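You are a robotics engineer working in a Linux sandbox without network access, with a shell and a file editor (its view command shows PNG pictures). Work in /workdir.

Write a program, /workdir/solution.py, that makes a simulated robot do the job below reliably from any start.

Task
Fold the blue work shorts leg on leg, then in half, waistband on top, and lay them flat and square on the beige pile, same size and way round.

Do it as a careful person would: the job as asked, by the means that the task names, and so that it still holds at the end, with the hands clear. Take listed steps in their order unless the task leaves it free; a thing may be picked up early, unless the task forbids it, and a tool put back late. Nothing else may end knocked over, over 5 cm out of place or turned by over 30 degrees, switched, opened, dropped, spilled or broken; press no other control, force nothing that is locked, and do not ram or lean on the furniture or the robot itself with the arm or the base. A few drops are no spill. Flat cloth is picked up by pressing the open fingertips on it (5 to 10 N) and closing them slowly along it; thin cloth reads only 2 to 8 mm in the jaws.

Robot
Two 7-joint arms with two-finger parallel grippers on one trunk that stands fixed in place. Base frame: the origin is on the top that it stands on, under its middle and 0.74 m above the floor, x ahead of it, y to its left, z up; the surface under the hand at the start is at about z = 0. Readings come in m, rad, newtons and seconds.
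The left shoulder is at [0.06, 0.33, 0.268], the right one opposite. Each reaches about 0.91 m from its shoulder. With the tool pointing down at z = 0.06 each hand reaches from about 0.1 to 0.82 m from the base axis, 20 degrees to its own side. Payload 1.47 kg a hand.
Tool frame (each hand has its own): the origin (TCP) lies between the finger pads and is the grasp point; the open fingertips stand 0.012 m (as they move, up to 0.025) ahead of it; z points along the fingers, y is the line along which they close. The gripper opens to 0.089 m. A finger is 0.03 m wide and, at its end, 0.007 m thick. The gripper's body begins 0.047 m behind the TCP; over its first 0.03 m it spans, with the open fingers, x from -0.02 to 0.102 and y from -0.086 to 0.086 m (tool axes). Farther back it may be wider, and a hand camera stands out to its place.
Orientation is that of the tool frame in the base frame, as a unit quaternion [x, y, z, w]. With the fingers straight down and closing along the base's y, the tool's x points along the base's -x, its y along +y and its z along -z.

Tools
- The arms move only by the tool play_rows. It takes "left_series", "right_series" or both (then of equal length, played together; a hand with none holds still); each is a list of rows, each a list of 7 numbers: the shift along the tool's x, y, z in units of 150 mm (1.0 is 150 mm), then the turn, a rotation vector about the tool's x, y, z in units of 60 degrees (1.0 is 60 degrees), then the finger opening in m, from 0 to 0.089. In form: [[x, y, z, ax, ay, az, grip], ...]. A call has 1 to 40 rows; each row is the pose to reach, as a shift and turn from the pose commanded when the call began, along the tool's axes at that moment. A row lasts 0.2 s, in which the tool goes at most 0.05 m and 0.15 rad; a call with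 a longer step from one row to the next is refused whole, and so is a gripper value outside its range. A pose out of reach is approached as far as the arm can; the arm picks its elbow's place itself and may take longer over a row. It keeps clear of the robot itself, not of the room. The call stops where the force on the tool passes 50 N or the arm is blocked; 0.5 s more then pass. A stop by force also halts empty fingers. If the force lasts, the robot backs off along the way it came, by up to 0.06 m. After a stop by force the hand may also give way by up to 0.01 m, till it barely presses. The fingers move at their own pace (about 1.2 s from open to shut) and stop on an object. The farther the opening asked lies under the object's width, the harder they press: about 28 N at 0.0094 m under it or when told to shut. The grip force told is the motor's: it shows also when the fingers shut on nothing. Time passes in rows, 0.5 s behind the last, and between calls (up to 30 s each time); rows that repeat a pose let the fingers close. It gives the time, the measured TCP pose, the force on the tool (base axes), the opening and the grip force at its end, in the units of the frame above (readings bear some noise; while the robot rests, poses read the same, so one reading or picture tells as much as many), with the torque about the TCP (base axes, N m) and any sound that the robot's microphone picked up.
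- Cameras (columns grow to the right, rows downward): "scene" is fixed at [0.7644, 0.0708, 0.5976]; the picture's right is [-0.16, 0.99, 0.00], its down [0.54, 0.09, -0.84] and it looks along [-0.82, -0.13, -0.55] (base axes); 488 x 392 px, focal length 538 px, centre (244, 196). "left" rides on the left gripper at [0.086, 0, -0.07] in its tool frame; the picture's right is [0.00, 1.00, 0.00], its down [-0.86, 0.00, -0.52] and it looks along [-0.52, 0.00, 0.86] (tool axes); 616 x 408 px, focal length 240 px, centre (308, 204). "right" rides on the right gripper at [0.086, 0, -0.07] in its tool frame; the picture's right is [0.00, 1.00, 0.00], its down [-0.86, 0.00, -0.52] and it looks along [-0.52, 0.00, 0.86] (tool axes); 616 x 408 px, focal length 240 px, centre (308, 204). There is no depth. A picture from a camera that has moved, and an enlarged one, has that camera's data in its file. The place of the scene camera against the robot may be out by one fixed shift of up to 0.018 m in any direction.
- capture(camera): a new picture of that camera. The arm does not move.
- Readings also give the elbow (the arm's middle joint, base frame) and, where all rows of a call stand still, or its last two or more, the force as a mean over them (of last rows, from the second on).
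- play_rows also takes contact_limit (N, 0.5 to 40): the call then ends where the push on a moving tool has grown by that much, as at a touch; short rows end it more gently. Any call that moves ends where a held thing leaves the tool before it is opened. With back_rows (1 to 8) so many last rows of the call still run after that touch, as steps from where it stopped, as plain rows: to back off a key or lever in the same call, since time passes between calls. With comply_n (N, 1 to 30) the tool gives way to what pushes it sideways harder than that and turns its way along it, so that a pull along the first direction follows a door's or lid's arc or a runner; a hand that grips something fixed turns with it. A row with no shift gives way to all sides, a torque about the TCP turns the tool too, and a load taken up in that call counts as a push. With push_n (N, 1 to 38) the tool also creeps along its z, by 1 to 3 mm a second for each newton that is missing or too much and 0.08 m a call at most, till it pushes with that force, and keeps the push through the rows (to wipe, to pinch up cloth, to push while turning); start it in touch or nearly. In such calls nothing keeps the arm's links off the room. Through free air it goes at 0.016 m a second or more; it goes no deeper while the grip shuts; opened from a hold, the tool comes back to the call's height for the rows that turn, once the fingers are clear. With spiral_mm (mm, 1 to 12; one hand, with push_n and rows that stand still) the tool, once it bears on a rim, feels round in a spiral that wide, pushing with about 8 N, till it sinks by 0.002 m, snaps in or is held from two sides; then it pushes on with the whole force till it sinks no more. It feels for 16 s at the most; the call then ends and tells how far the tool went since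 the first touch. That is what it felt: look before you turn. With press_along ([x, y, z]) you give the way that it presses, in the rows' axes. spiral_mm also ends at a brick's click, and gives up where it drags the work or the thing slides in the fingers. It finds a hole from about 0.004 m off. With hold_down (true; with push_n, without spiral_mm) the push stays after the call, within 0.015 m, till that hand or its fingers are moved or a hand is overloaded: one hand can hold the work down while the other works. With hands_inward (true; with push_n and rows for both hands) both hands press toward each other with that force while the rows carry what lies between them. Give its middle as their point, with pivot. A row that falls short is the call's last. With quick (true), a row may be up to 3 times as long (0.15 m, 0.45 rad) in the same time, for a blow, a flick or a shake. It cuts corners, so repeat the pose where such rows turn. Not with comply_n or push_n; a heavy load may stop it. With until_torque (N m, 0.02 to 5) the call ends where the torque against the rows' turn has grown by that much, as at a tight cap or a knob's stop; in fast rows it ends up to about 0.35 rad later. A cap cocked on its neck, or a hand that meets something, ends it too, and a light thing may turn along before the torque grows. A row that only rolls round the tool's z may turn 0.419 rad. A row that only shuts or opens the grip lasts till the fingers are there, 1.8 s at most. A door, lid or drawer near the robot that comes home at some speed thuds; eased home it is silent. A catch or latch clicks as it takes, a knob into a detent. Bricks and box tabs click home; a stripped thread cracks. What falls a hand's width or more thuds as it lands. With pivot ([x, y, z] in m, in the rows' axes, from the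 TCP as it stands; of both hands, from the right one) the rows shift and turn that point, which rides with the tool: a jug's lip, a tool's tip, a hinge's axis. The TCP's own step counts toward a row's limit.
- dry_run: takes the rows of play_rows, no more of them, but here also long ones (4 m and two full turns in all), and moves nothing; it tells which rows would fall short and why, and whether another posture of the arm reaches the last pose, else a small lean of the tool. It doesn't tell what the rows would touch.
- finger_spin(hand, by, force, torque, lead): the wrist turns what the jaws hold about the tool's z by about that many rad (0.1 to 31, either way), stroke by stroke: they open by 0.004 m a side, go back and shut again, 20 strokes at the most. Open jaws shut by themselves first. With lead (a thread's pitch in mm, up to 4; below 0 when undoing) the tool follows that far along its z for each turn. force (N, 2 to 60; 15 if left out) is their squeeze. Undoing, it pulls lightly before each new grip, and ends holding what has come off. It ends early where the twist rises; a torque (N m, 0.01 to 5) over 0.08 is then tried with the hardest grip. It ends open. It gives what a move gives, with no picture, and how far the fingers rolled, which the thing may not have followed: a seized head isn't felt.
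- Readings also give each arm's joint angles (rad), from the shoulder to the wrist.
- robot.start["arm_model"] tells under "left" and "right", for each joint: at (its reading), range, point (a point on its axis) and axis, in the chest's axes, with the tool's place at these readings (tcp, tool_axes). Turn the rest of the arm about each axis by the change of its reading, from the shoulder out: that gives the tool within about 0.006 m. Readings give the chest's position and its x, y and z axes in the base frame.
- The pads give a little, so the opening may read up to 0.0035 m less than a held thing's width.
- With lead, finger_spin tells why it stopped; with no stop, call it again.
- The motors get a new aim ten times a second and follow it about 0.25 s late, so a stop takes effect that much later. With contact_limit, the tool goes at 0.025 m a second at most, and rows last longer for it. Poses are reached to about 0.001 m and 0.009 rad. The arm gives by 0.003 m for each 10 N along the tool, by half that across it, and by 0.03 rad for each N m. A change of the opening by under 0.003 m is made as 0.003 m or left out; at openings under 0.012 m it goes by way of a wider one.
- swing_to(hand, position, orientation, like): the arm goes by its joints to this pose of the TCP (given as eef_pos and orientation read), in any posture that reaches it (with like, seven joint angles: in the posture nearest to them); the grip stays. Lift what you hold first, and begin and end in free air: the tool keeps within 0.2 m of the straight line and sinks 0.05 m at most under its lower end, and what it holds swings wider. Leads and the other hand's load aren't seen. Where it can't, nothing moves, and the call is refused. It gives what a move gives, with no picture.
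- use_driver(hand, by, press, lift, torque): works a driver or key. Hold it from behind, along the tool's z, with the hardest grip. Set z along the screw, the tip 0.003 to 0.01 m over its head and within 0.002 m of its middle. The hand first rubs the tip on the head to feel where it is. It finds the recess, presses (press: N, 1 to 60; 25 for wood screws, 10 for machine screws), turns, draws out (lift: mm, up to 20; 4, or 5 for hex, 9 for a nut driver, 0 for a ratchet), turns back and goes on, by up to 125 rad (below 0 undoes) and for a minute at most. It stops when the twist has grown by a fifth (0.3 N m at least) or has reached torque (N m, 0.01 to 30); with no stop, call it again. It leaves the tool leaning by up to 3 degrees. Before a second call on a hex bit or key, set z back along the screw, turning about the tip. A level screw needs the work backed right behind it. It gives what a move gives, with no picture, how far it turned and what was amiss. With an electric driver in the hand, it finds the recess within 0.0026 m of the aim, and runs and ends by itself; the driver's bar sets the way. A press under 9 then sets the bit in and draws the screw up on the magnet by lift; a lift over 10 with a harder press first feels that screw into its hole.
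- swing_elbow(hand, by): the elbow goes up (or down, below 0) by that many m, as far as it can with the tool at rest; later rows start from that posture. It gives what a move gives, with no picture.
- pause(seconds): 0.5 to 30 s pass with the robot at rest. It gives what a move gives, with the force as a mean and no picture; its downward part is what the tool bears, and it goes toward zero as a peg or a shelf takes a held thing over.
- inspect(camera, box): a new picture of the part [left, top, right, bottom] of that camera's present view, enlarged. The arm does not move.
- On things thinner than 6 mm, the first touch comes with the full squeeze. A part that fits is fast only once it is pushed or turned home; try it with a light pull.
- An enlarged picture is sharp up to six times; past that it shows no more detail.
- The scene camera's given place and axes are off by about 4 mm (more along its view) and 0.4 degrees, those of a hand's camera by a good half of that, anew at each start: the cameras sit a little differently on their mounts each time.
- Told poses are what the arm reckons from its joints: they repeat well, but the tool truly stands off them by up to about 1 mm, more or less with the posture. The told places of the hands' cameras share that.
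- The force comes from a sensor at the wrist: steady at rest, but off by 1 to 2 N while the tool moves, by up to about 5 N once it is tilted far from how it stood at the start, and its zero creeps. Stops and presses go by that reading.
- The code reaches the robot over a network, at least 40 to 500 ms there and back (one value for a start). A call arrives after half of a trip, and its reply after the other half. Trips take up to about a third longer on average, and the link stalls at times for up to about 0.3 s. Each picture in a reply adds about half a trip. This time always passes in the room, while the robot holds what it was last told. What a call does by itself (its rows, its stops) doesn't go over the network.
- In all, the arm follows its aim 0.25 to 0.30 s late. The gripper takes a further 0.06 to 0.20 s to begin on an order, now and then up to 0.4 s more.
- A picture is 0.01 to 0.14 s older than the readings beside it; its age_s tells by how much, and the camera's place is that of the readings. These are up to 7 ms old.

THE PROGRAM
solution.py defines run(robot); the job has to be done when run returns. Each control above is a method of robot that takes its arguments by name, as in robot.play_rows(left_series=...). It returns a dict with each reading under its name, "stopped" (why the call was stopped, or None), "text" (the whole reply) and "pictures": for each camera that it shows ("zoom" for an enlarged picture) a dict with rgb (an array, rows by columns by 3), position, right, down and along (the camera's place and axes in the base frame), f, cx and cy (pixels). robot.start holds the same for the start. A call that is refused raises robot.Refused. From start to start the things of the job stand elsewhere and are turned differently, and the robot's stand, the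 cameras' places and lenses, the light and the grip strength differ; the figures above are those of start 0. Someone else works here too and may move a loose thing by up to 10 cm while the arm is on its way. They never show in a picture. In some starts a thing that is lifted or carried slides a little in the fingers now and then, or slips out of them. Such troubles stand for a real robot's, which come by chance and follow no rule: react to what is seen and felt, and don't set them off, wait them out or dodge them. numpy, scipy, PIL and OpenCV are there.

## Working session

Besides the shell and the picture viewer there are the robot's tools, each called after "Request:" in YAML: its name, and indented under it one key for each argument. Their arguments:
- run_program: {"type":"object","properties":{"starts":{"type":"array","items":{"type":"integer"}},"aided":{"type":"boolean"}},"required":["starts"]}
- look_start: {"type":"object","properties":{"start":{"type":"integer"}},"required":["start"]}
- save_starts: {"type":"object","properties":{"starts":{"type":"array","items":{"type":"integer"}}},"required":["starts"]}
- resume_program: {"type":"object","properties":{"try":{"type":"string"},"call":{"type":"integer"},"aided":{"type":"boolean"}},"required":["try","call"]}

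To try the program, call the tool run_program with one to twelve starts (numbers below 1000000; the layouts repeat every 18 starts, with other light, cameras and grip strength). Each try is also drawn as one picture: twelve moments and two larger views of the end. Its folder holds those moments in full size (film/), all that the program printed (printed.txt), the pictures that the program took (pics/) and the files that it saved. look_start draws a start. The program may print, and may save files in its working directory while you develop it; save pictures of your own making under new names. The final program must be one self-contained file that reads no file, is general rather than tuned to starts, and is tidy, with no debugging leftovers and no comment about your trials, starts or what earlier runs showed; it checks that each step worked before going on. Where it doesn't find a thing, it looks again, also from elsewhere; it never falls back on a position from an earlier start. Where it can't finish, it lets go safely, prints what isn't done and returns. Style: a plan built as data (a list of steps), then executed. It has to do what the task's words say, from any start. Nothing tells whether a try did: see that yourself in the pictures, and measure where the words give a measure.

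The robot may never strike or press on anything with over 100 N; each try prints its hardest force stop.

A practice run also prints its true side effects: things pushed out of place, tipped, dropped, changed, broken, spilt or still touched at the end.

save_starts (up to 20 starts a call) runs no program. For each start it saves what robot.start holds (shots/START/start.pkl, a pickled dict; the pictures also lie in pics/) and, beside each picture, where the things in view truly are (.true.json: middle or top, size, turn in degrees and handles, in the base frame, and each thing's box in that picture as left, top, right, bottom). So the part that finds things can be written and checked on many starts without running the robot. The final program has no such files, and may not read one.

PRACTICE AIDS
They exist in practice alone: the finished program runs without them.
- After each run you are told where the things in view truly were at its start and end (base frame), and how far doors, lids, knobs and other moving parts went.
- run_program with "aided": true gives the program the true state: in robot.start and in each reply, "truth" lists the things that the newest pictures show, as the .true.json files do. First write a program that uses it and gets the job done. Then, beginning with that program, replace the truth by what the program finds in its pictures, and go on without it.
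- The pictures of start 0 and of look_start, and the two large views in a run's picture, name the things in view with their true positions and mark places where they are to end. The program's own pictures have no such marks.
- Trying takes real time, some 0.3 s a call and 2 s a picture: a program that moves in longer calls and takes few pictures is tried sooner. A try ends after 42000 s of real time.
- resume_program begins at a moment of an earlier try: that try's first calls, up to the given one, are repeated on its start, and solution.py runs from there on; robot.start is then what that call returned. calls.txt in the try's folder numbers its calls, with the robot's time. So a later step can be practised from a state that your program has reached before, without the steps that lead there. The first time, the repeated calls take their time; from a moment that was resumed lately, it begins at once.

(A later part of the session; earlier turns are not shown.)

```bash
cd /workdir; sed -n 1,420p dev/job.py
```

```text
from see import *

TIPS = 0.025
CAMERA = np.array([0.086, 0.0, -0.07])
HANG = 0.86
WAIST = SEAM[0, 1]
FLAT = np.r_[SEAM, [(LENGTH, 0.045), (CROTCH, 0.0), (LENGTH, -0.045)], SEAM[::-1] * [1, -1]]
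MOST_TROUBLES, MOST_SECONDS = 14, 1300


def handed(origin, angle):
    """A Frame whose second coordinate counts toward the left hand's side."""
    return Frame(origin, angle, 1.0 if math.cos(angle) > 0 else -1.0)


def inward(mask, tip):
    """The way from a corner into the cloth."""
    points = GRID[mask]
    near = points[np.linalg.norm(points - tip, axis=1) < 0.06]
    return unit((near if len(near) else points).mean(0) - tip)


class Job:
    def __init__(self, robot):
        self.rig = Rig(robot)
        self.arm = self.rig.arm
        self.held = set()
        self.pile = self.loose_corner = None
        self.picks = 0

    def note(self, *a):
        pass

    # ------------------------------------------------------------ looking
    def view_pose(self, xy, height, pitch=0.28):
        """The pose that puts a hand's camera over a place, looking nearly straight down."""
        pose = np.r_[xy, height, pitch, 0.0, 0.0]
        pose[:3] -= matrix(pose) @ CAMERA
        return pose

    def pile_box(self):
        return Box(self.pile.at((FOLD / 2, 0.147)), self.pile.axis, (FOLD, 0.295))

    def pile_view(self):
        return self.view_pose(self.pile_box().middle + [0.06, -0.03 * SIDE[self.near]], 0.47, 0.22)

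    def find_pile(self):
        rig = self.rig
        for x, y, height in ((0.43, 0.16, 0.57), (0.35, 0.21, 0.6), (0.52, 0.2, 0.5)):
            order = sorted(HANDS, key=lambda h: SIDE[h] * rig.where(h)[1])
            rig.swing_both({h: self.view_pose([x, y * SIDE[h]], height, 0.3) for h in order})
            self.pictures = {h: rig.picture(h) for h in HANDS}
            self.tone = {h: table_tone(p) for h, p in self.pictures.items()}
            self.table = find_table(self.pictures, self.tone)
            fits = [fit_outline(pile_mask(p, self.tone[h], self.table), FOLDED, (1.0, -1.0)) for h, p in self.pictures.items()]
            pile, misfit = min(fits, key=lambda fit: fit[1])
            if misfit < 0.012:
                return pile
        raise Trouble("the beige pile is not in view")

    def look_round(self):
        """Finds the table, the pile, the free part of the table and the shorts."""
        self.pile = self.find_pile()
        middle = self.pile_box().middle
        self.near = "left" if middle[1] > 0 else "right"
        self.free = OTHER[self.near]
        k = int(np.argmax(self.table.size))
        along = [self.table.axis, left_of(self.table.axis)][k]
        along = along * np.sign(along @ (middle - self.table.middle))
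        limit = along @ self.table.middle + self.table.size[k] / 2 - 0.08
        self.rig.fence = {h: (along, limit) for h in HANDS if limit - along @ self.arm[h].shoulder[:2] < 0.2}
        points = GRID[::8, ::8].reshape(-1, 2)
        points = points[(points[:, 0] > 0.3) & (abs(points[:, 1]) < 0.31)]
        room = np.minimum(self.table.inside(points), -self.pile_box().inside(points))
        self.spot = points[room > room.max() - 0.02].mean(0) + [0.04, 0.0]
        self.mask = cloth_mask(self.pictures[self.free], self.tone[self.free], self.table, 0.03)
        self.note("round", self.table.middle, self.table.size, self.pile.origin, self.pile.angle, self.pile.side, self.spot, self.rig.fence)
        self.rig.swing_both({self.near: self.pile_view()})

    def survey(self, about):
        """Lifts the empty hands and looks down on the shorts with one and on the pile with the other."""
        rig, near, free = self.rig, self.near, self.free
        above = [np.clip(about[0] + 0.02, 0.35, 0.5), np.clip(about[1], -0.3, 0.3)]
        goals = {near: self.pile_view(), free: self.view_pose(above, 0.68)}
        goals[free][1] -= SIDE[near] * max(0.3 - SIDE[near] * (goals[near][1] - goals[free][1]), 0)
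        low = {h: [np.r_[p[:2], 0.14, p[3:]]] for h in HANDS if (p := rig.where(h))[2] < 0.13}
        if low:
            rig.move(low, 0.22)
        rig.swing_both(goals)
        self.pictures = {h: rig.picture(h) for h in (free, near)}
        self.beige = pile_mask(self.pictures[near], self.tone[near], self.table)
        pile, misfit = fit_outline(self.beige, FOLDED, (self.pile.side,))
        if misfit < 0.006:
            self.pile = pile
        ground = np.interp(self.pile_box().inside(GRID), [-0.06, 0.0], [0.0, PILE_TOP])
        self.mask = cloth_mask(self.pictures[free], self.tone[free], self.table, ground + 0.008)
        self.note("survey", area(self.mask), self.pile.origin, self.pile.angle, misfit)

    def find_shorts(self):
        for shift in ((0.0, 0.0), (0.15, 0.2), (0.15, -0.2)):
            self.survey(self.spot + shift)
            if area(self.mask) > 0.01:
                return
        raise Trouble("the blue shorts are not in view")

    def find_hips(self):
        hips, misfit = fit_outline(self.mask, HIPS)
        self.note("hips", misfit, hips and (hips.origin, hips.angle))
        if misfit > 0.012 or abs(hips.axis[0]) < 0.4:
            raise Trouble("the waistband does not lie flat")
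        return handed(hips.origin, hips.angle)

    def waist_corner(self, frame, side):
        """Where the waistband ends on that side of a Frame, in the Frame's coordinates."""
        local = frame.local(GRID[self.mask])
        local = local[np.linalg.norm(local - (0.0, side * WAIST), axis=1) < 0.035]
        if not len(local):
            raise Trouble("an end of the waistband is tucked in")
        corner = local[np.argmax(local @ [-1.0, side])]
        self.note("corner", corner)
        return corner

    # ------------------------------------------------------------ grasping
    def reach(self, hand, point):
        return np.linalg.norm(np.asarray(point)[..., :2] - self.arm[hand].shoulder[:2], axis=-1)

    def span(self):
        return np.linalg.norm(self.rig.where("left")[:3] - self.rig.where("right")[:3])

    def closing(self, hand, point, way):
        """The point, and the easier of the two yaws at which the fingers close along that way there."""
        bearing = self.arm[hand].bearing(point)
        return point, bearing + wrap(2 * (heading(way) + math.pi / 2 - bearing)) / 2

    def floor(self, point):
        return PILE_TOP if self.pile_box().inside(point) > -0.03 else 0.0

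    def pinch(self, spots, width=0.04, above=0.008, force=6, least=0.001):
        """Presses open fingertips on the cloth and closes them along it, again if they catch less than least.

        spots: hand -> (point, yaw)."""
        rig, ways = self.rig, {}
        for hand, (point, yaw) in spots.items():
            rig.grip[hand] = width
            ways[hand] = [self.arm[hand].pose([*point, z + self.floor(point)], yaw) for z in (0.1, TIPS + above)]
        rig.move({h: w[:1] for h, w in ways.items()}, 0.45)
        for attempt in range(3):
            rig.move({h: w[1:] for h, w in ways.items()}, 0.15)
            widths = {h: rig.grip[h] * np.array([1, 1, 0.67, 0.33, 0]) for h in ways}
            rig.play({h: [rig.where(h)] * 5 for h in ways}, widths, push_n=force + attempt)
            self.note("pinch", {h: (rig.read(h, "eef_pos"), rig.read(h, "wrist_force"), 1000 * rig.read(h, "width")) for h in spots})
            self.held |= set(ways)
            ways = {h: w for h, w in ways.items() if rig.read(h, "width") < least}
            if not ways:
                return
            self.release(ways, min(width + 0.015 * (attempt + 1), OPEN))
        self.release(spots)
        raise Trouble("the pinch did not catch the cloth")

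    def check_hold(self):
        if any(self.rig.read(h, "width") < 0.001 for h in self.held):
            raise Trouble("the cloth slipped out")

    def release(self, hands, width=0.05, stroke=None):
        """Opens the fingers; a level stroke then flattens what stood up between them."""
        self.held -= set(hands)
        self.rig.set_grips({h: width for h in hands})
        if stroke is not None:
            self.rig.move({h: [self.rig.where(h) + np.r_[stroke, 0, 0, 0, 0]] for h in hands}, 0.1)

    def make_room(self, hand, point):
        """Takes the other hand aside if it is near a point that this one has to reach."""
        other = OTHER[hand]
        pose = self.rig.where(other)
        if SIDE[other] * (pose[1] - point[1]) < 0.24:
            y = np.clip(point[1] + 0.3 * SIDE[other], -0.55, 0.55)
            self.rig.move({other: [self.arm[other].pose([0.42, y, np.clip(pose[2], 0.2, 0.3)])]}, 0.4)

    # ------------------------------------------------------------ unfolding in the air
    def hang_pose(self, hand):
        shoulder = self.arm[hand].shoulder[:2]
        out = self.spot - shoulder
        return self.arm[hand].pose([*(shoulder + unit(out) * np.clip(np.linalg.norm(out), 0.36, 0.6)), HANG])

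    def side_pose(self, hand, point, lean=1.35):
        """Fingers nearly level and pointing at the other arm's side, with the camera under them."""
        return np.r_[point[:2], max(point[2], 0.17), 0.0, -SIDE[hand] * lean, SIDE[hand] * math.pi / 2]

    def pick_up(self):
        """Lifts the shorts by a corner known to be loose, or else by a broad outlying lobe, another one each time."""
        if area(self.mask) < 0.01:
            self.find_shorts()
        depth = depth_map(self.mask)
        if self.loose_corner is not None:
            points = GRID[depth > min(0.012, 0.6 * depth.max())]
            score = -np.linalg.norm(points - self.loose_corner, axis=1)
        else:
            points = GRID[depth > min(0.02 if self.picks else 0.036, 0.6 * depth.max())]
            out = points - GRID[self.mask].mean(0)
            score = np.linalg.norm(out, axis=1) + 0.3 * min(self.picks, 1) * out @ toward(2.4 * self.picks)
        self.loose_corner, self.picks = None, self.picks + 1
        score -= 5 * np.maximum(0.04 - self.table.inside(points), 0)
        score -= 5 * np.max([np.maximum(r + 0.07 - np.linalg.norm(points - c, axis=1), 0) for c, r in POSTS], axis=0)
        scores = {h: score - 5 * np.maximum(abs(self.reach(h, points) - 0.44) - 0.26, 0) - 0.15 * (h == self.near) for h in HANDS}
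        hand = max(HANDS, key=lambda h: scores[h].max())
        point = points[scores[hand].argmax()]
        self.make_room(hand, point)
        self.rig.swing_both({hand: self.arm[hand].pose([*point, 0.2])})
        self.pinch({hand: (point, self.arm[hand].bearing(point))}, 0.05, 0.015)
        self.hoist(hand)

    def hoist(self, hand):
        up, top = self.rig.where(hand), self.hang_pose(hand)
        up[2] = max(up[2], 0.22)
        self.make_room(hand, top)
        self.rig.move({hand: [up, self.arm[hand].pose([*top[:2], max(0.5, up[2])]), top]}, 0.3, ease=True)
        self.check_hold()

    def find_tip(self, hand, height):
        """The lowest point of the hanging cloth, carved out of side views of the free hand's camera."""
        rig, top = self.rig, self.rig.where(OTHER[hand])
        axis = top[:2] + 0.02 * top[3:5]
        voxels = np.stack(np.meshgrid(*(np.arange(c - 0.17, c + 0.17, 0.005) for c in axis),
                                      np.arange(0.08, top[2] - 0.25, 0.005), indexing="ij"), -1).astype(np.float32)
        seen, empty = np.zeros(voxels.shape[:3], int), np.zeros(voxels.shape[:3], bool)

        def carve():
            picture = rig.picture(hand)
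            state = np.pad(silhouette(picture, self.tone[hand]), 1)
            pixels = np.rint(project(picture, voxels)).astype(int) + 1
            state = state[np.clip(pixels[..., 1], 0, len(state) - 1), np.clip(pixels[..., 0], 0, state.shape[1] - 1)]
            seen[state > 0] += 1
            empty[state < 0] = True

        def lowest():
            solid = largest((seen >= 2) & ~empty)
            if solid.sum() < 100:
                return None
            bottom = np.flatnonzero(solid.any((0, 1)))[0]
            labels = ndi.label(solid[..., bottom:bottom + 6])[0]
            tip = labels == np.bincount(labels[..., 0][labels[..., 0] > 0]).argmax()
            return np.r_[voxels[..., bottom:bottom + 6, :][tip].mean(0)[:2], voxels[0, 0, bottom, 2]]

        rig.grip[hand] = OPEN
        for shift in (0.19, -0.06):
            rig.move({hand: [self.side_pose(hand, [axis[0] + shift, axis[1] + 0.25 * SIDE[hand], height], 1.25)]}, 0.4)
            carve()
        tip = lowest()
        self.note("tip1", tip)
        if tip is None:
            return None
        rig.move({hand: [self.side_pose(hand, [tip[0], axis[1] + 0.25 * SIDE[hand], tip[2] + 0.03]),
                         self.side_pose(hand, tip + [0.0, 0.14 * SIDE[hand], 0.02])]}, 0.3)
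        carve()
        return lowest()

    def take_lowest(self, hand, height):
        """Brings the jaws up round the lowest point of the hanging cloth and shuts them. Tells whether they hold."""
        rig, side = self.rig, SIDE[hand]
        tip = self.find_tip(hand, height)
        self.note("tip2", tip)
        if tip is None:
            return False
        way = ((0.08, -0.025), (-0.008, -0.025), (-0.008, 0.026))
        rig.move({hand: [self.side_pose(hand, tip + [0.0, y * side, z]) for y, z in way]}, 0.15)
        rig.set_grips({hand: 0.0})
        self.note("took", 1000 * rig.read(hand, "width"))
        if rig.read(hand, "width") > 0.001:
            self.held.add(hand)
            return True
        rig.grip[hand] = OPEN
        rig.move({hand: [self.side_pose(hand, tip + [0.0, 0.22 * side, 0.03])]}, 0.3)
        return False

    def hand_over(self, hand):
        """The hands change places round a wheel, which keeps the cloth from winding on the fingers or whipping:
        the one with the lowest corner goes up, and the other comes down and lets go."""
        other, low, top = OTHER[hand], self.rig.where(hand), self.hang_pose(hand)
        radius = min(self.span() / 2 - 0.035, 0.24)
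        first, last = (low[:3] + self.rig.where(other)[:3]) / 2, top[:3] - [0.0, 0.0, radius]
        rising, sinking = [], []
        for share in (0.25, 0.5, 0.75):
            out, down = math.sin(math.pi * share), math.cos(math.pi * share)
            hub = first + share * (last - first) + [0.08 * out, 0.0, 0.0]
            spoke = radius * np.array([0.35 * out, 0.93 * out * SIDE[hand], -down])
            rising.append(np.r_[hub + spoke, low[3:] + share * (top[3:] - low[3:])])
            sinking.append(self.arm[other].pose(hub - spoke))
        end = self.side_pose(other, last - [-0.03, 0.15 * SIDE[hand], radius - 0.02], 0.9)
        sinking[-1][3:] = (sinking[-2][3:] + end[3:]) / 2
        self.rig.move({hand: [*rising, top], other: [*sinking, end]}, 0.27, ease=True)
        self.check_hold()
        self.release([other], OPEN)

    def hang_by_hems(self):
        """Takes the lowest corner again and again until the hands hold the two corners that are farthest apart."""
        if not self.held:
            self.pick_up()
        height, misses = 0.4, 0
        for _ in range(7):
            self.check_hold()
            holder, = self.held
            self.taker = OTHER[holder]
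            if self.take_lowest(self.taker, height):
                self.note("span", self.span())
                if self.span() > 0.605:
                    return
                self.hand_over(self.taker)
                height = 0.33
            else:
                misses += 1
                top = self.rig.where(holder)
                top[5] = self.arm[holder].bearing(top) + (1.1, -1.1, 0.0)[misses % 3 - 1]
                self.rig.move({holder: [top]}, 0.15, ease=True)
        self.release(set(self.held), OPEN)
        raise Trouble("the hem corners were not found")

    # ------------------------------------------------------------ laying out
    def place(self, about, half, body, spots):
        """Where to lay cloth held 2 * half wide so that it trails roughly along the heading about: on the table, off
        the pile and the robot, and with the spots (place on the cloth, hands, need for bare table) in reach."""
        best, pile = (-np.inf, None), self.pile_box()
        origins = GRID[::6, ::6].reshape(-1, 2)
        origins = origins[(origins[:, 0] > 0.1) & (origins[:, 0] < 0.66) & (abs(origins[:, 1]) < 0.4)]
        track = [((along, SIDE[h] * half), [h], 0.0) for h in HANDS for along in (0.0, 0.15)]
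        for turn in np.radians(np.arange(-50, 51, 10)):
            turned = handed(np.zeros(2), about + turn)
            cloth = origins[:, None] + turned.at(body)
            posts = np.min([np.linalg.norm(cloth - c, axis=-1) - r for c, r in POSTS], axis=0)
            score = (0.7 * (self.table.inside(cloth) > 0) - 3.0 * (pile.inside(cloth) > -0.01) - 8.0 * (posts < 0.02)).mean(1)
            for local, hands, weight in spots + track:
                point = origins + turned.at(local)
                on_pile = pile.inside(point)
                score -= weight * np.maximum(0.05 - self.table.inside(point), 0)
                score -= weight * np.maximum(0.06 - abs(on_pile), 0.04 * (on_pile > 0))
                for hand in hands:
                    out = self.reach(hand, point)
                    nearest = np.interp(SIDE[hand] * point[:, 1], [-0.12, 0.05], [0.21, 0.12])
                    faults = [0.18 - out, out - (0.68 if weight else 0.76), nearest - point[:, 0], 0.1 * (0.22 - out)]
                    score -= 10 * np.maximum(faults, 0).sum(0)
            for hand in HANDS:
                score -= 2 * np.maximum(self.reach(hand, origins + turned.at((0.38, SIDE[hand] * half))) - 0.7, 0)
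            score -= 0.2 * abs(turn)
            if score.max() > best[0]:
                best = (score.max(), handed(origins[score.argmax()], about + turn))
        self.note("place", best[0], best[1].origin, best[1].angle)
        return best[1]

    def pair(self, frame, along, half, height):
        """Poses for both hands on a level line across a handed Frame, each turned to that line as in self.turns."""
        return {h: self.arm[h].pose([*frame.at((along, SIDE[h] * half)), height], heading(frame.across) + self.turns[h])
                for h in HANDS}

    def keep_turns(self):
        line = heading(self.rig.where("left")[:2] - self.rig.where("right")[:2])
        self.turns = {h: self.rig.where(h)[5] - line for h in HANDS}

    def move_pairs(self, pairs, speed):
        self.rig.move({h: [p[h] for p in pairs] for h in HANDS}, speed, ease=True)
        self.check_hold()

    def tension(self, frame):
        return (self.rig.read("right", "wrist_force") - self.rig.read("left", "wrist_force"))[:2] @ frame.across / 2

    def stretch(self, frame, along, half, height, most):
        """Parts the hands until the cloth between them is taut; gives half their distance."""
        while half < most and self.tension(frame) < 2.5:
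            half += 0.01
            self.rig.move({h: [p] for h, p in self.pair(frame, along, half, height).items()}, 0.1)
            self.check_hold()
            self.note("stretch", half, self.tension(frame))
        return half - 0.002 * max(self.tension(frame) - 2.5, 0)

    def lay(self, frame, half, depth):
        """Draws the cloth that hangs depth deep between the hands onto the table, so that it trails along frame."""

        def in_reach(along):
            points = {h: frame.at((along, SIDE[h] * half)) for h in HANDS}
            return all(0.17 < self.reach(h, p) < 0.74 and p[0] > 0.15 for h, p in points.items())

        start = next(filter(in_reach, np.arange(depth + 0.08, 0.25, -0.01)), 0.25)
        end = max(self.floor(frame.at((along, side * half))) for along in (-0.03, 0.0, 0.05) for side in (-1, 1)) + TIPS + 0.012
        way = ((start - 0.04, min(start - 0.1, depth)), (0.12, end + 0.055), (0.0, end))
        self.move_pairs([self.pair(frame, start, half, depth + 0.05)], 0.25)
        self.move_pairs([self.pair(frame, along, half, height) for along, height in way], 0.2)

    def spread_by_hems(self):
        body = fill(np.array([(0, 0.32), (0.36, 0.17), (0.36, -0.17), (0, -0.32)]))
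        spots = [((0.35, s * 0.17), [h], 8) for h, s in SIDE.items()] + [((0, s * 0.3), [], 1) for s in (-1, 1)]
        frame = self.place(0.0, 0.32, body, spots)
        half = self.span() / 2 - 0.03
        self.turns = {h: 0.8 * SIDE[h] - math.pi / 2 for h in HANDS}
        goal = self.pair(frame, 0.24, half - 0.02, 0.46)
        via = {h: goal[h] + np.array([2, 2, 1, 2, 2, 2]) / 4 * (self.rig.where(h) - goal[h]) for h in HANDS}
        self.move_pairs([via, goal, self.pair(frame, 0.24, half, 0.46)], 0.3)
        half = self.stretch(frame, 0.24, half, 0.46, 0.37) - 0.003
        self.lay(frame, half, 0.38)
        self.release(HANDS)
        self.loose_corner = frame.at((0.0, SIDE[self.taker] * half))
        self.survey(frame.at((0.2, 0)))
        self.find_hips()
        self.loose_corner = None

    def lay_by_waist(self):
        rig, hips = self.rig, self.find_hips()
        points = {h: hips.at(self.waist_corner(hips, s) + (0.016, -0.016 * s)) for h, s in SIDE.items()}
        self.pinch({h: self.closing(h, p, hips.axis) for h, p in points.items()})
        self.keep_turns()
        seams = np.sign(self.pile.across[1])
        self.mover = mover = "right" if seams > 0 else "left"
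        spots = [((0.02, -0.17), [mover], 8), ((0.02, 0.17), [mover], 4), ((0.25, -0.26), [mover], 4),
                 ((0.43, 0.26), [mover], 0), ((0.26, 0.0), [mover], 8), ((0.26, 0.27), [OTHER[mover]], 12)]
        frame = self.place(0.0 if self.pile.axis[0] > 0 else math.pi, 0.17, fill(FLAT),
                           [((s, w * seams), hands, weight) for (s, w), hands, weight in spots])
        half, height = self.span() / 2 - 0.012, LENGTH + 0.07
        up, goal = {h: rig.where(h) + [0, 0, 0.08, 0, 0, 0] for h in HANDS}, self.pair(frame, 0.2, half, height)
        via = {h: self.arm[h].pose([*(goal[h][:2] + up[h][:2]) / 2, 0.65 * height], (goal[h][5] + up[h][5]) / 2) for h in HANDS}
        self.move_pairs([up, via, goal], 0.25)
        half = self.stretch(frame, 0.2, half, height, 0.22)
        self.note("hang")
        self.lay(frame, half, LENGTH)
```

```bash
cd /workdir; sed -n 420,600p dev/job.py; cat dev/exp.py dev/dbg.py dev/tops.py dev/zoom.py
```

```text
        self.lay(frame, half, LENGTH)
        self.release(HANDS, stroke=-0.04 * frame.axis)
        self.survey(frame.at((0.15, 0)))
        hips = self.find_hips()
        body = hips.at(fill(FLAT))
        covered = lookup(depth_map(self.mask), body[self.table.inside(body) > 0.02]) > -0.015
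        self.note("covered", covered.mean())
        if covered.mean() < 0.95:
            raise Trouble("the legs do not lie flat")
        self.shorts = Frame(hips.origin, hips.angle, self.pile.side)

    # ------------------------------------------------------------ folding
    def turn_over(self, tip, way, goal, goal_way):
        """Pinches the corner at tip and takes it over in an arc to goal; the ways point from the corner into the cloth."""
        rig, hand = self.rig, self.mover
        self.make_room(hand, goal)
        self.pinch({hand: self.closing(hand, tip + 0.018 * way, way)})
        start, end = rig.where(hand), goal + 0.022 * goal_way
        turn = wrap(2 * (heading(goal_way) - heading(way))) / 2
        if abs(start[5] + turn - self.arm[hand].bearing(end)) > 2.2:
            turn -= math.copysign(math.pi, turn)
        radius = np.linalg.norm(end - start[:2]) / 2
        path = []
        for share in np.linspace(0, 1, 9)[1:]:
            point = start[:2] + (end - start[:2]) * (1 - math.cos(math.pi * share)) / 2
            height = TIPS + 0.018 + 0.85 * radius * math.sin(math.pi * share) + share * self.floor(end)
            path.append(self.arm[hand].pose([*point, height], start[5] + share * turn))
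        rig.move({hand: path}, 0.15, ease=True)
        self.check_hold()
        self.release([hand], stroke=-0.04 * goal_way)
        self.survey(self.shorts.at((0.15, 0)))

    def fold_legs(self):
        """Turns one half over like a page: first its end of the waistband, then its hem."""
        shorts = self.shorts
        tip, goal = (shorts.at((0.018, self.waist_corner(shorts, side)[1])) for side in (-1, 1))
        self.turn_over(tip, shorts.across, goal, -shorts.across)
        points = GRID[self.mask]
        tip = points[np.argmin(shorts.local(points) @ [0.15, 1.0])]
        self.note("hem", shorts.local(tip))
        self.turn_over(tip, inward(self.mask, tip), shorts.at(SEAM[-1]), -unit(shorts.axis + shorts.across))
        strip, misfit = fit_outline(self.mask, STRIP, (shorts.side,), shorts)
        self.note("strip", misfit, strip and (shorts.local(strip.origin), strip.angle - shorts.angle))
        if misfit > 0.008:
            raise Trouble("the legs do not lie on each other")
        self.shorts = strip

    def fold_onto_pile(self):
        """Lifts the shorts at the line of the fold, so that both halves hang together, and lays them on the pile."""
        shorts, pile, line = self.shorts, self.pile, FOLD - 0.005
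        local = shorts.local(GRID[self.mask])
        edges = np.percentile(local[abs(local[:, 0] - line) < 0.015, 1], [0.5, 99.5])
        self.note("edges", edges)
        here = handed(shorts.at((line, edges.mean())), shorts.angle)
        there = handed(pile.at((0.0, edges.mean() - 0.002)), pile.angle)
        half = np.ptp(edges) / 2 - 0.02

        def twist(hand):
            return max(abs(wrap(heading(SIDE[hand] * f.across) - self.arm[hand].bearing(f.at((along, SIDE[hand] * half)))))
                       for f, along in ((here, 0.0), (there, 0.0), (there, line)))

        # The cameras would meet between the hands, so the hand that can do it more easily turns its camera outward.
        spots = {h: self.closing(h, here.at((0.0, s * half)), here.axis) for h, s in SIDE.items()}
        turned = min(HANDS, key=twist)
        spots[turned] = spots[turned][0], heading(SIDE[turned] * here.across)
        self.pinch(spots, 0.07, 0.012, 8, least=0.0058)
        self.keep_turns()
        top = PILE_TOP + TIPS
        self.move_pairs([self.pair(here, 0.0, half, top + line + 0.04)], 0.15)
        self.note("hang", self.tension(here))
        self.move_pairs([self.pair(there, -0.025, half, top + line + 0.03)], 0.15)
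        self.note("there", self.tension(there))
        way = ((0.02, line - 0.03), (FOLD - 0.055, 0.06), (FOLD - 0.015, 0.018))
        self.move_pairs([self.pair(there, along, half, top + height) for along, height in way], 0.12)
        self.release(HANDS)

    def check_result(self):
        """Compares the outline of the folded shorts with the place and the outline of the pile."""
        self.survey(self.spot)
        mask = cloth_mask(self.pictures[self.near], self.tone[self.near], self.table, PILE_TOP + 0.012)
        misfit = fit_outline(mask, FOLDED, (self.pile.side,), self.pile)[1]
        self.note("fit", misfit, area(mask), area(self.beige))
        if misfit > 0.012 or area(self.beige) > 0.012:
            raise Trouble("the shorts do not lie folded on the pile")
        edges = np.percentile(self.pile.local(GRID[mask]), [0.2, 99.8], axis=0) - [(0.0, 0.0), (0.27, 0.3)]
        self.note("result", edges.T.ravel())
        if abs(edges).max() > 0.02:
            raise Trouble(f"an edge of the shorts is {100 * abs(edges).max():.1f} cm off the pile's")

    # ------------------------------------------------------------ after trouble
    def recover(self):
        """Gets from any state to one from which a step of the plan can begin, and gives that step."""
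        if self.pile is None:
            return Job.look_round
        kept = {h for h in self.held if self.rig.read(h, "width") > 0.001}
        if len(kept) == 2:
            kept = {max(HANDS, key=lambda h: self.rig.where(h)[2] - 0.1 * (h == self.near))}
        if len(kept) < 2:
            self.release(set(HANDS) - kept, OPEN)
        if kept:
            self.hoist(*kept)
            return Job.hang_by_hems
        self.find_shorts()
        with suppress(Trouble):
            hips = self.find_hips()
            for side in (-1, 1):
                self.waist_corner(hips, side)
            return Job.lay_by_waist
        return Job.hang_by_hems

    def let_go(self):
        """Lowers what is held over the free part of the table, opens the hands and lifts them."""
        with suppress(Trouble, self.rig.robot.Refused):
            if self.held:
                self.rig.move({h: [self.arm[h].pose([*self.spot + (0.0, 0.15 * SIDE[h]), 0.15])] for h in self.held}, 0.2)
        with suppress(Trouble, self.rig.robot.Refused):
            self.release(HANDS, OPEN)
            self.rig.move({h: [np.r_[(p := self.rig.where(h))[:2], max(p[2], 0.25), p[3:]]] for h in HANDS}, 0.2)


PLAN = [
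    ("find the pile and the shorts", Job.look_round),
    ("unfold the shorts in the air", Job.hang_by_hems),
    ("spread them with the waistband flat", Job.spread_by_hems),
    ("lay them flat by the waistband", Job.lay_by_waist),
    ("fold leg on leg", Job.fold_legs),
    ("fold them in half and lay them on the pile", Job.fold_onto_pile),
    ("check that they lie square on the pile", Job.check_result),
]


def run(robot):
    job, actions = Job(robot), [action for _, action in PLAN]
    step, troubles, troubled = 0, 0, False
    while step < len(PLAN):
        try:
            if troubled:
                job.note("==", "recover")
                step, troubled = actions.index(job.recover()), False
            print(f"{job.rig.reading['t']:.0f} s: {PLAN[step][0]}")
            job.note("==", actions[step].__name__)
            actions[step](job)
            step += 1
        except (Trouble, robot.Refused) as trouble:
            print(f"trouble: {trouble}")
            job.note("TROUBLE", trouble)
            troubles, troubled = troubles + 1, True
            if troubles > MOST_TROUBLES or job.rig.reading["t"] > MOST_SECONDS:
                job.let_go()
                print("Not done: " + "; ".join(name for name, _ in PLAN[step:]))
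                return
    print("Done: the shorts lie folded on the pile.")
import job as J
from job import *
from dbg import *
exec(open("/workdir/dev/variants.py").read())
TAGS = dict(look_round="round", hang_by_hems="hang", spread_by_hems="wide", lay_by_waist="waist", fold_legs="legs", fold_onto_pile="pile", check_result="pile", recover="recover")
def note(self, *a):
    spy = self.rig.robot
    if a[0] == "==": spy.tag = TAGS[a[1]]
    spy.log(*a)
    if a[0] == "hang": self.rig.picture("scene")
    if a[0] == "survey" and getattr(spy, "n", None):
        d = {k: v for k, v in self.__dict__.items() if k not in ("rig", "arm", "pictures")}
        d["rig"] = {k: v for k, v in self.rig.__dict__.items() if k != "robot"}
        pickle.dump(d, open(f"state{spy.n:03d}.pk", "wb"))
Job.note = note
def run(robot, dry=False):
    spy = robot if dry == "mock" else Spy(robot)
    J.MOST_SECONDS = LIMIT
    try: J.run(spy)
    except Exception: spy.log(traceback.format_exc()); print(traceback.format_exc())
    spy.log("end", spy.truth)
"""logging wrapper for practice runs"""
import os, pickle, sys, json, traceback
import numpy as np, cv2
START = int(os.getcwd().split("start")[-1].split("_")[0]) if "start" in os.getcwd() else -1
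np.set_printoptions(precision=3, suppress=True, linewidth=220)
class Spy:
    def __init__(s, robot):
        s.robot, s.start, s.Refused = robot, robot.start, robot.Refused
        s.truth = robot.start.get("truth"); s.n = 0; s.tag = ""; s.last = robot.start; s.f = open("log.txt", "w")
    def log(s, *a):
        print(f"[{s.n} t{s.last['t']}]", *a, file=s.f, flush=True)
    def blue(s):
        b = [t for t in s.truth or [] if "blue" in t["name"]]
        return b[0] if b else None
    def __getattr__(s, name):
        fn = getattr(s.robot, name)
        def call(**kw):
            s.n += 1
            r = fn(**kw)
            if r.get("truth") and name in ("capture", "inspect"): s.truth = r["truth"]
            if "t" in r:
                s.last = r
                hs = [h for h in ("left", "right") if h + "_series" in kw or kw.get("hand") == h]
                rows = len(kw.get("left_series") or kw.get("right_series") or [])
                s.log("  .", name, rows or kw.get("by", ""), *(f"{h[0]} p{np.array(r[h+'_eef_pos'])} F{r[h+'_wrist_force']} w{r[h+'_width']} q{np.round(r[h+'_joint angles'],2)}" for h in hs), r["stopped"] or "")
                odd = [l for l in r["text"].split("\n") if ":" not in l[:24] or "sound" in l[:24]]
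                if odd: s.log("  ..", " | ".join(odd)[:400])
            for cam, p in (r.get("pictures") or {}).items():
                n = f"s{s.n:03d}_{cam}_{s.tag}"
                cv2.imwrite(n + ".png", np.ascontiguousarray(np.asarray(p["rgb"])[..., ::-1]))
                pickle.dump(dict(p, truth=r.get("truth"), last={k: v for k, v in s.last.items() if k not in ("pictures", "text")}), open(n + ".pkl", "wb"))
                b = s.blue() if r.get("truth") else None
                s.log("pic", n, b and {k: b[k] for k in ("own_corners", "neck", "lies_open", "top_z")})
            return r
        return call
import sys, glob, os
sys.path.insert(0, "/workdir/dev")
from base import *
# usage: tops.py run pattern [res] [starts]: top views (one row a start) with true corners marked
res = float(sys.argv[3]) if len(sys.argv) > 3 else 0.0025
X, Y = (0.0, 0.72), eval(os.environ.get("YR", "(-0.55, 0.4)"))
rows = []
for d in sorted(glob.glob(f"/workdir/runs/{sys.argv[1]}*"), key=lambda d: int(d.split("start")[-1].split("_")[0])):
    if len(sys.argv) > 4 and d.split("start")[-1] not in sys.argv[4].split(","): continue
    row = []
    for f in sorted(sum((glob.glob(f"{d}/s*{p}*.pkl") for p in sys.argv[2].split(",")), [])):
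        p = pickle.load(open(f, "rb"))
        if "scene" in f or (os.environ.get("FREE") and p["position"][2] < 0.6): continue
        im = np.clip(ortho(p, 0.01, X, Y, res) * 1.3, 0, 255).astype(np.uint8)
        for t in p.get("truth") or []:
            if "blue" in t["name"]:
                for c, n in zip(t["own_corners"] + [t["neck"]], ["H", "H", "W", "W", "N"]):
                    q = (int((Y[1] - c[1]) / res), int((X[1] - c[0]) / res))
                    cv2.circle(im, q, 2, (255, 0, 0), -1); cv2.putText(im, n, (q[0] + 3, q[1]), 0, 0.4, (255, 255, 0), 1)
        cv2.putText(im, d.split("start")[-1] + " " + os.path.basename(f)[:-4], (4, 16), 0, 0.5, (255, 0, 0), 2)
        row.append(im)
    if row: rows.append(row)
cols = int(os.environ.get("COLS", 0))
if cols:
    al = sum(rows, []); rows = [al[i:i + cols] for i in range(0, len(al), cols)]
n = max(map(len, rows))
save("/tmp/m.png", np.vstack([np.hstack(r + [0 * r[0]] * (n - len(r))) for r in rows]))
import sys,glob,pickle,json; sys.path.insert(0,'/workdir/dev')
from see import *
# usage: zoom.py height half cols file... : top views about the cloth, in the pile's true frame when it lies on the pile
z,half,cols=float(sys.argv[1]),float(sys.argv[2]),int(sys.argv[3]); ims=[]; N=int(min(650,1950/cols))
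for f in sum((sorted(glob.glob('/workdir/runs/'+g+'*.pkl')) for g in sys.argv[4:]),[]):
    p=pickle.load(open(f,'rb')); d=f.rsplit('/',1)[0]
    truth=list(p.get('truth') or [])
    for g in sorted(glob.glob(d+'/s*.pkl'))[::-1]:
        if any('beige' in t['name'] for t in truth) and any('blue' in t['name'] for t in truth): break
        if g<=f or z>0.02: truth+=pickle.load(open(g,'rb')).get('truth') or []
    P=[t for t in truth if 'beige' in t['name'] and t['centre'][2]>0.02]; B=[t for t in truth if 'blue' in t['name']]
    if z>0.02 and not P: P=[t for g in glob.glob(f"/workdir/shots/{int(d.split('start')[1].split('_')[0])%18}/pics/*.true.json") for t in json.load(open(g))['things'] if 'beige' in t['name'] and t['centre'][2]>0.02]
    if z>0.02: F=Frame(P[0]['centre'][:2],math.radians(P[0]['yaw']-90))
    elif B: F=Frame(B[0]['centre'][:2],0.0)
    else:
        W=colours(p)[0]; m=largest(from_above(p,W,z)<-0.45); F=Frame(GRID[m].mean(0),0.0)
    r=2*half/N; u=half-r*np.arange(N); W=F.at(np.stack(np.meshgrid(u,u,indexing='ij'),-1))
    px=project(p,np.dstack([W,np.full(W.shape[:2],z)])).astype(np.float32)
    im=cv2.remap(np.asarray(p['rgb']),px,None,cv2.INTER_CUBIC); im=np.clip(im*(210/np.percentile(im[...,2],90)),0,255).astype(np.uint8)
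    pix=lambda q:((half-F.local(np.array(q)))/r)[...,::-1].astype(np.int32)
    if z>0.02: cv2.polylines(im,[pix(F.at(np.array([[1,1],[1,-1],[-1,-1],[-1,1]])*[0.139,0.1585]))],True,(255,0,0),1)
    if B:
        for c,n in zip(B[0]['own_corners']+[B[0]['neck']],'HHWWN'): cv2.circle(im,tuple(map(int,pix(c))),2,(255,0,0),-1); cv2.putText(im,n,tuple(map(int,pix(c))),0,0.5,(255,255,0),1)
        if z>0.02: cv2.polylines(im,[pix(B[0]['corners'])],True,(0,255,0),1); print(f,'corners',np.round(F.local(np.array(B[0]['corners'])),3).tolist(),'top',B[0]['top_z'],'open',B[0]['lies_open'],[k for k in B[0]])
    cv2.putText(im,f.split('runs/')[1][:-4],(4,16),0,0.5,(255,0,0),2); ims.append(im)
ims+=[0*ims[0]]*(-len(ims)%cols)
cv2.imwrite('/tmp/m.png',np.vstack([np.hstack(ims[i:i+cols]) for i in range(0,len(ims),cols)])[...,::-1])
```

```bash
cd /workdir; nproc; free -g; for s in 160 148; do echo == $s; grep -v "\]   \.\|\] pic\|tip1\|stretch\|\] end" runs/013_start$s/log.txt | cut -c1-260 | tail -50; done
```

```text
2
               total        used        free      shared  buff/cache   available
Mem:               3           0           3           0           0           3
Swap:              0           0           0
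== 160
[0 t0.0] == look_round
[4 t8.0] round [0.253 0.121] [0.705 1.103] [0.217 0.238] -0.18327938517027675 1.0 [ 0.344 -0.112] {}
[5 t11.5] == hang_by_hems
[9 t20.1] pinch {'right': (array([ 0.207, -0.012,  0.036]), array([0.8, 1.9, 7.2]), np.float64(5.6))}
[16 t31.2] tip2 [ 0.337 -0.042  0.355]
[18 t37.2] took 3.5
[18 t37.2] span 0.47899111682785933
[26 t50.0] tip2 [ 0.295 -0.093  0.2  ]
[28 t54.7] took 2.4
[28 t54.7] span 0.6349604790851159
[28 t54.7] == spread_by_hems
[28 t54.7] place 0.6008840691536832 [ 0.205 -0.135] 0.0
[40 t77.3] survey 0.165275 [0.218 0.238] -0.18076363205724633 0.005127589937163777
[40 t77.3] hips 0.0015382583901221566 (array([ 0.537, -0.165]), np.float64(3.0529762623498957))
[40 t77.3] == lay_by_waist
[40 t77.3] hips 0.0015382583901221566 (array([ 0.537, -0.165]), np.float64(3.0529762623498957))
[40 t77.3] corner [0.003 0.186]
[40 t77.3] corner [ 0.006 -0.186]
[43 t90.8] pinch {'left': (array([0.535, 0.005, 0.028]), array([ 0.5, -0.1,  6.1]), np.float64(2.8)), 'right': (array([ 0.502, -0.332,  0.028]), array([0. , 0.3, 6.2]), np.float64(2.8))}
[43 t90.8] place 0.5116384428234527 [ 0.235 -0.21 ] 0.3490658503988659
[46 t97.7] hang
[56 t116.5] survey 0.19163750000000002 [0.217 0.239] -0.18442126628433542 0.005169665055005339
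[56 t116.5] hips 0.0027649750630374765 (array([ 0.228, -0.219]), np.float64(0.30169987018321587))
[56 t116.5] covered 1.0
[56 t116.5] == fold_legs
[56 t116.5] corner [ 0.005 -0.183]
[56 t116.5] corner [0.007 0.194]
[59 t123.8] pinch {'right': (array([ 0.298, -0.373,  0.03 ]), array([2.1, 0.9, 6.2]), np.float64(7.7))}
[66 t134.7] survey 0.15796875000000002 [0.218 0.238] -0.18230579159909688 0.0051843679919042545
[66 t134.7] hem [ 0.178 -0.25 ]
[70 t144.8] pinch {'right': (array([ 0.469, -0.387,  0.027]), array([-0.4,  1.3,  5.3]), np.float64(3.5))}
[78 t160.7] survey 0.1158125 [0.219 0.237] -0.1722398176727964 0.0052317680231488105
[78 t160.7] strip 0.004571165858936702 (array([-0.002,  0.019]), np.float64(0.01946818746757417))
[78 t160.7] == fold_onto_pile
[78 t160.7] edges [-0.007  0.272]
[81 t170.3] pinch {'left': (array([0.393, 0.119, 0.028]), array([ 0.2, -0.9,  7.3]), np.float64(3.8)), 'right': (array([ 0.467, -0.104,  0.029]), array([-0.8,  0. ,  8. ]), np.float64(9.5))}
[84 t179.4] pinch {'left': (array([0.391, 0.121, 0.028]), array([2.1, 0.4, 8.9]), np.float64(11.2)), 'right': (array([ 0.467, -0.104,  0.029]), array([-0.7, -0.1,  8.1]), np.float64(9.5))}
[85 t183.1] hang 0.25300059005815173
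[87 t188.2] there 0.28699153456261633
[89 t195.1] == check_result
[94 t200.9] survey 0.10186875000000001 [0.219 0.237] -0.1722398176727964 0.11199263822499497
[94 t200.9] fit 0.015181058314587747 0.08963750000000001 0.0026625
[94 t200.9] TROUBLE the shorts do not lie folded on the pile
== 148
[67 t129.8] hips 0.013264610748820255 (array([ 0.232, -0.229]), np.float64(-0.034827431752977756))
[67 t129.8] == hang_by_hems
[71 t143.9] pinch {'right': (array([ 0.271, -0.064,  0.029]), array([ 0.6, -0.2,  5.4]), np.float64(2.3))}
[72 t146.0] TROUBLE stopped in row 7 (right hand): the held thing left the tool; the commanded pose is now the measured one
[72 t146.0] == recover
[76 t149.8] survey 0.15744375000000002 [0.186 0.121] -0.22583635037403837 0.0036461789485716244
[76 t149.8] hips 0.012062389178900495 (array([ 0.236, -0.197]), np.float64(-0.054016566362175666))
[76 t149.8] == hang_by_hems
[80 t158.7] pinch {'right': (array([ 0.56 , -0.479,  0.032]), array([0.3, 0.1, 0.4]), np.float64(0.0))}
[83 t173.1] pinch {'right': (array([ 0.562, -0.48 ,  0.027]), array([-1.3,  1.9,  8.4]), np.float64(0.0))}
[86 t181.0] pinch {'right': (array([ 0.56 , -0.48 ,  0.027]), array([0.6, 1.8, 7.8]), np.float64(3.6))}
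[96 t196.7] tip2 [ 0.382 -0.232  0.25 ]
[98 t201.5] took 2.3
[98 t201.5] span 0.5808123965619191
[109 t217.9] tip2 [ 0.278 -0.23   0.185]
[111 t222.8] took 2.3
[111 t222.8] span 0.6507460948787938
[111 t222.8] == spread_by_hems
[111 t222.8] place 0.6589047083465583 [ 0.145 -0.225] 0.0
[124 t248.1] survey 0.186025 [0.186 0.121] -0.2240695953984222 0.003607726840225116
[124 t248.1] hips 0.001908080579608332 (array([ 0.48 , -0.221]), np.float64(3.0751962197839937))
[124 t248.1] == lay_by_waist
[124 t248.1] hips 0.001908080579608332 (array([ 0.48 , -0.221]), np.float64(3.0751962197839937))
[124 t248.1] corner [0.001 0.174]
[124 t248.1] corner [ 0.003 -0.179]
[128 t263.2] pinch {'left': (array([ 0.474, -0.062,  0.028]), array([-0.6, -0.5,  5.2]), np.float64(3.1)), 'right': (array([ 0.451, -0.383,  0.028]), array([-1.1,  0.2,  6.7]), np.float64(5.2))}
[128 t263.2] place 0.48682313134897254 [ 0.25  -0.225] 0.0
[132 t271.6] hang
[143 t291.5] survey 0.16356875 [0.185 0.122] -0.2304121940985837 0.0036295668637589956
[143 t291.5] hips 0.008934916280160358 (array([ 0.228, -0.228]), np.float64(-0.0782472256311415))
[143 t291.5] covered 0.9705882352941176
[143 t291.5] == fold_legs
[143 t291.5] corner [ 0.008 -0.177]
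[143 t291.5] corner [0.011 0.197]
[147 t300.3] pinch {'right': (array([ 0.234, -0.388,  0.031]), array([ 0.9, -0.8,  6.5]), np.float64(6.5))}
[155 t313.3] survey 0.12650625000000001 [0.186 0.121] -0.22529259749521735 0.0035541652725496436
[155 t313.3] hem [ 0.137 -0.257]
[159 t327.0] pinch {'right': (array([ 0.353, -0.479,  0.027]), array([1.1, 1. , 5.3]), np.float64(4.4))}
[167 t344.1] survey 0.08105 [0.186 0.121] -0.22487913169763019 0.003617444060126317
[167 t344.1] strip 0.003687485571735954 (array([-0.011,  0.041]), np.float64(-0.12657632837352306))
[167 t344.1] == fold_onto_pile
[167 t344.1] edges [0.014 0.27 ]
[171 t355.0] pinch {'left': (array([0.53 , 0.005, 0.028]), array([-0.2, -0.3,  7.6]), np.float64(4.4)), 'right': (array([ 0.486, -0.204,  0.03 ]), array([0.6, 0.5, 7.6]), np.float64(10.9))}
[174 t367.7] pinch {'left': (array([0.528, 0.004, 0.029]), array([ 0.4, -1.2, 10.3]), np.float64(6.0)), 'right': (array([ 0.486, -0.204,  0.03 ]), array([0.6, 0. , 7.5]), np.float64(10.4))}
[175 t371.2] hang 1.3560774733365228
[177 t376.7] there 0.8203112153441278
[180 t384.1] == check_result
[186 t390.9] survey 0.08963125000000001 [0.186 0.121] -0.22487913169763019 0.13330072199890464
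[186 t390.9] fit 0.014355976217571658 0.08135 0.0021875
[186 t390.9] TROUBLE the shorts do not lie folded on the pile
```

```bash
cd /workdir; ls runs/013_start160 runs/013_start160/film runs/012_start127; python3 dev/zoom.py 0.01 0.36 3 013_start160/s05[5-6]_right 013_start160/s06[5-6]_right 013_start160/s07[7-8]_right 013_start148/s14[2-3]_right 013_start148/s15[4-5]_right 013_start148/s16[6-7]_right
```

```text
runs/012_start127:
calls.txt
film
film.png
log.txt
pics
printed.txt
s003_left_round.pkl
s003_left_round.png
s004_right_round.pkl
s004_right_round.png
s012_left_hang.pkl
s012_left_hang.png
s014_left_hang.pkl
s014_left_hang.png
s016_left_hang.pkl
s016_left_hang.png
s022_right_hang.pkl
s022_right_hang.png
s024_right_hang.pkl
s024_right_hang.png
s026_right_hang.pkl
s026_right_hang.png
s039_right_wide.pkl
s039_right_wide.png
s040_left_wide.pkl
s040_left_wide.png
s048_scene_waist.pkl
s048_scene_waist.png
s055_right_waist.pkl
s055_right_waist.png
s056_left_waist.pkl
s056_left_waist.png
s064_right_legs.pkl
s064_right_legs.png
s065_left_legs.pkl
s065_left_legs.png
s075_right_legs.pkl
s075_right_legs.png
s076_left_legs.pkl
s076_left_legs.png
s081_scene_pile.pkl
s081_scene_pile.png
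s083_scene_pile.pkl
s083_scene_pile.png
s089_right_pile.pkl
s089_right_pile.png
s090_left_pile.pkl
s090_left_pile.png
solution.py
state040.pk
state056.pk
state065.pk
state076.pk
state090.pk

runs/013_start160:
calls.txt
film
film.png
log.txt
pics
printed.txt
s003_left_round.pkl
s003_left_round.png
s004_right_round.pkl
s004_right_round.png
s012_left_hang.pkl
s012_left_hang.png
s014_left_hang.pkl
s014_left_hang.png
s016_left_hang.pkl
s016_left_hang.png
s022_right_hang.pkl
s022_right_hang.png
s024_right_hang.pkl
s024_right_hang.png
s026_right_hang.pkl
s026_right_hang.png
s039_right_wide.pkl
s039_right_wide.png
s040_left_wide.pkl
s040_left_wide.png
s047_scene_waist.pkl
s047_scene_waist.png
s055_right_waist.pkl
s055_right_waist.png
s056_left_waist.pkl
s056_left_waist.png
s065_right_legs.pkl
s065_right_legs.png
s066_left_legs.pkl
s066_left_legs.png
s077_right_legs.pkl
s077_right_legs.png
s078_left_legs.pkl
s078_left_legs.png
s086_scene_pile.pkl
s086_scene_pile.png
s093_right_pile.pkl
s093_right_pile.png
s094_left_pile.pkl
s094_left_pile.png
solution.py
state040.pk
state056.pk
state066.pk
state078.pk
state094.pk

runs/013_start160/film:
00_0s.png
01_20s.png
02_34s.png
03_55s.png
04_69s.png
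05_91s.png
06_98s.png
07_119s.png
08_135s.png
09_164s.png
10_183s.png
11_204s.png
```

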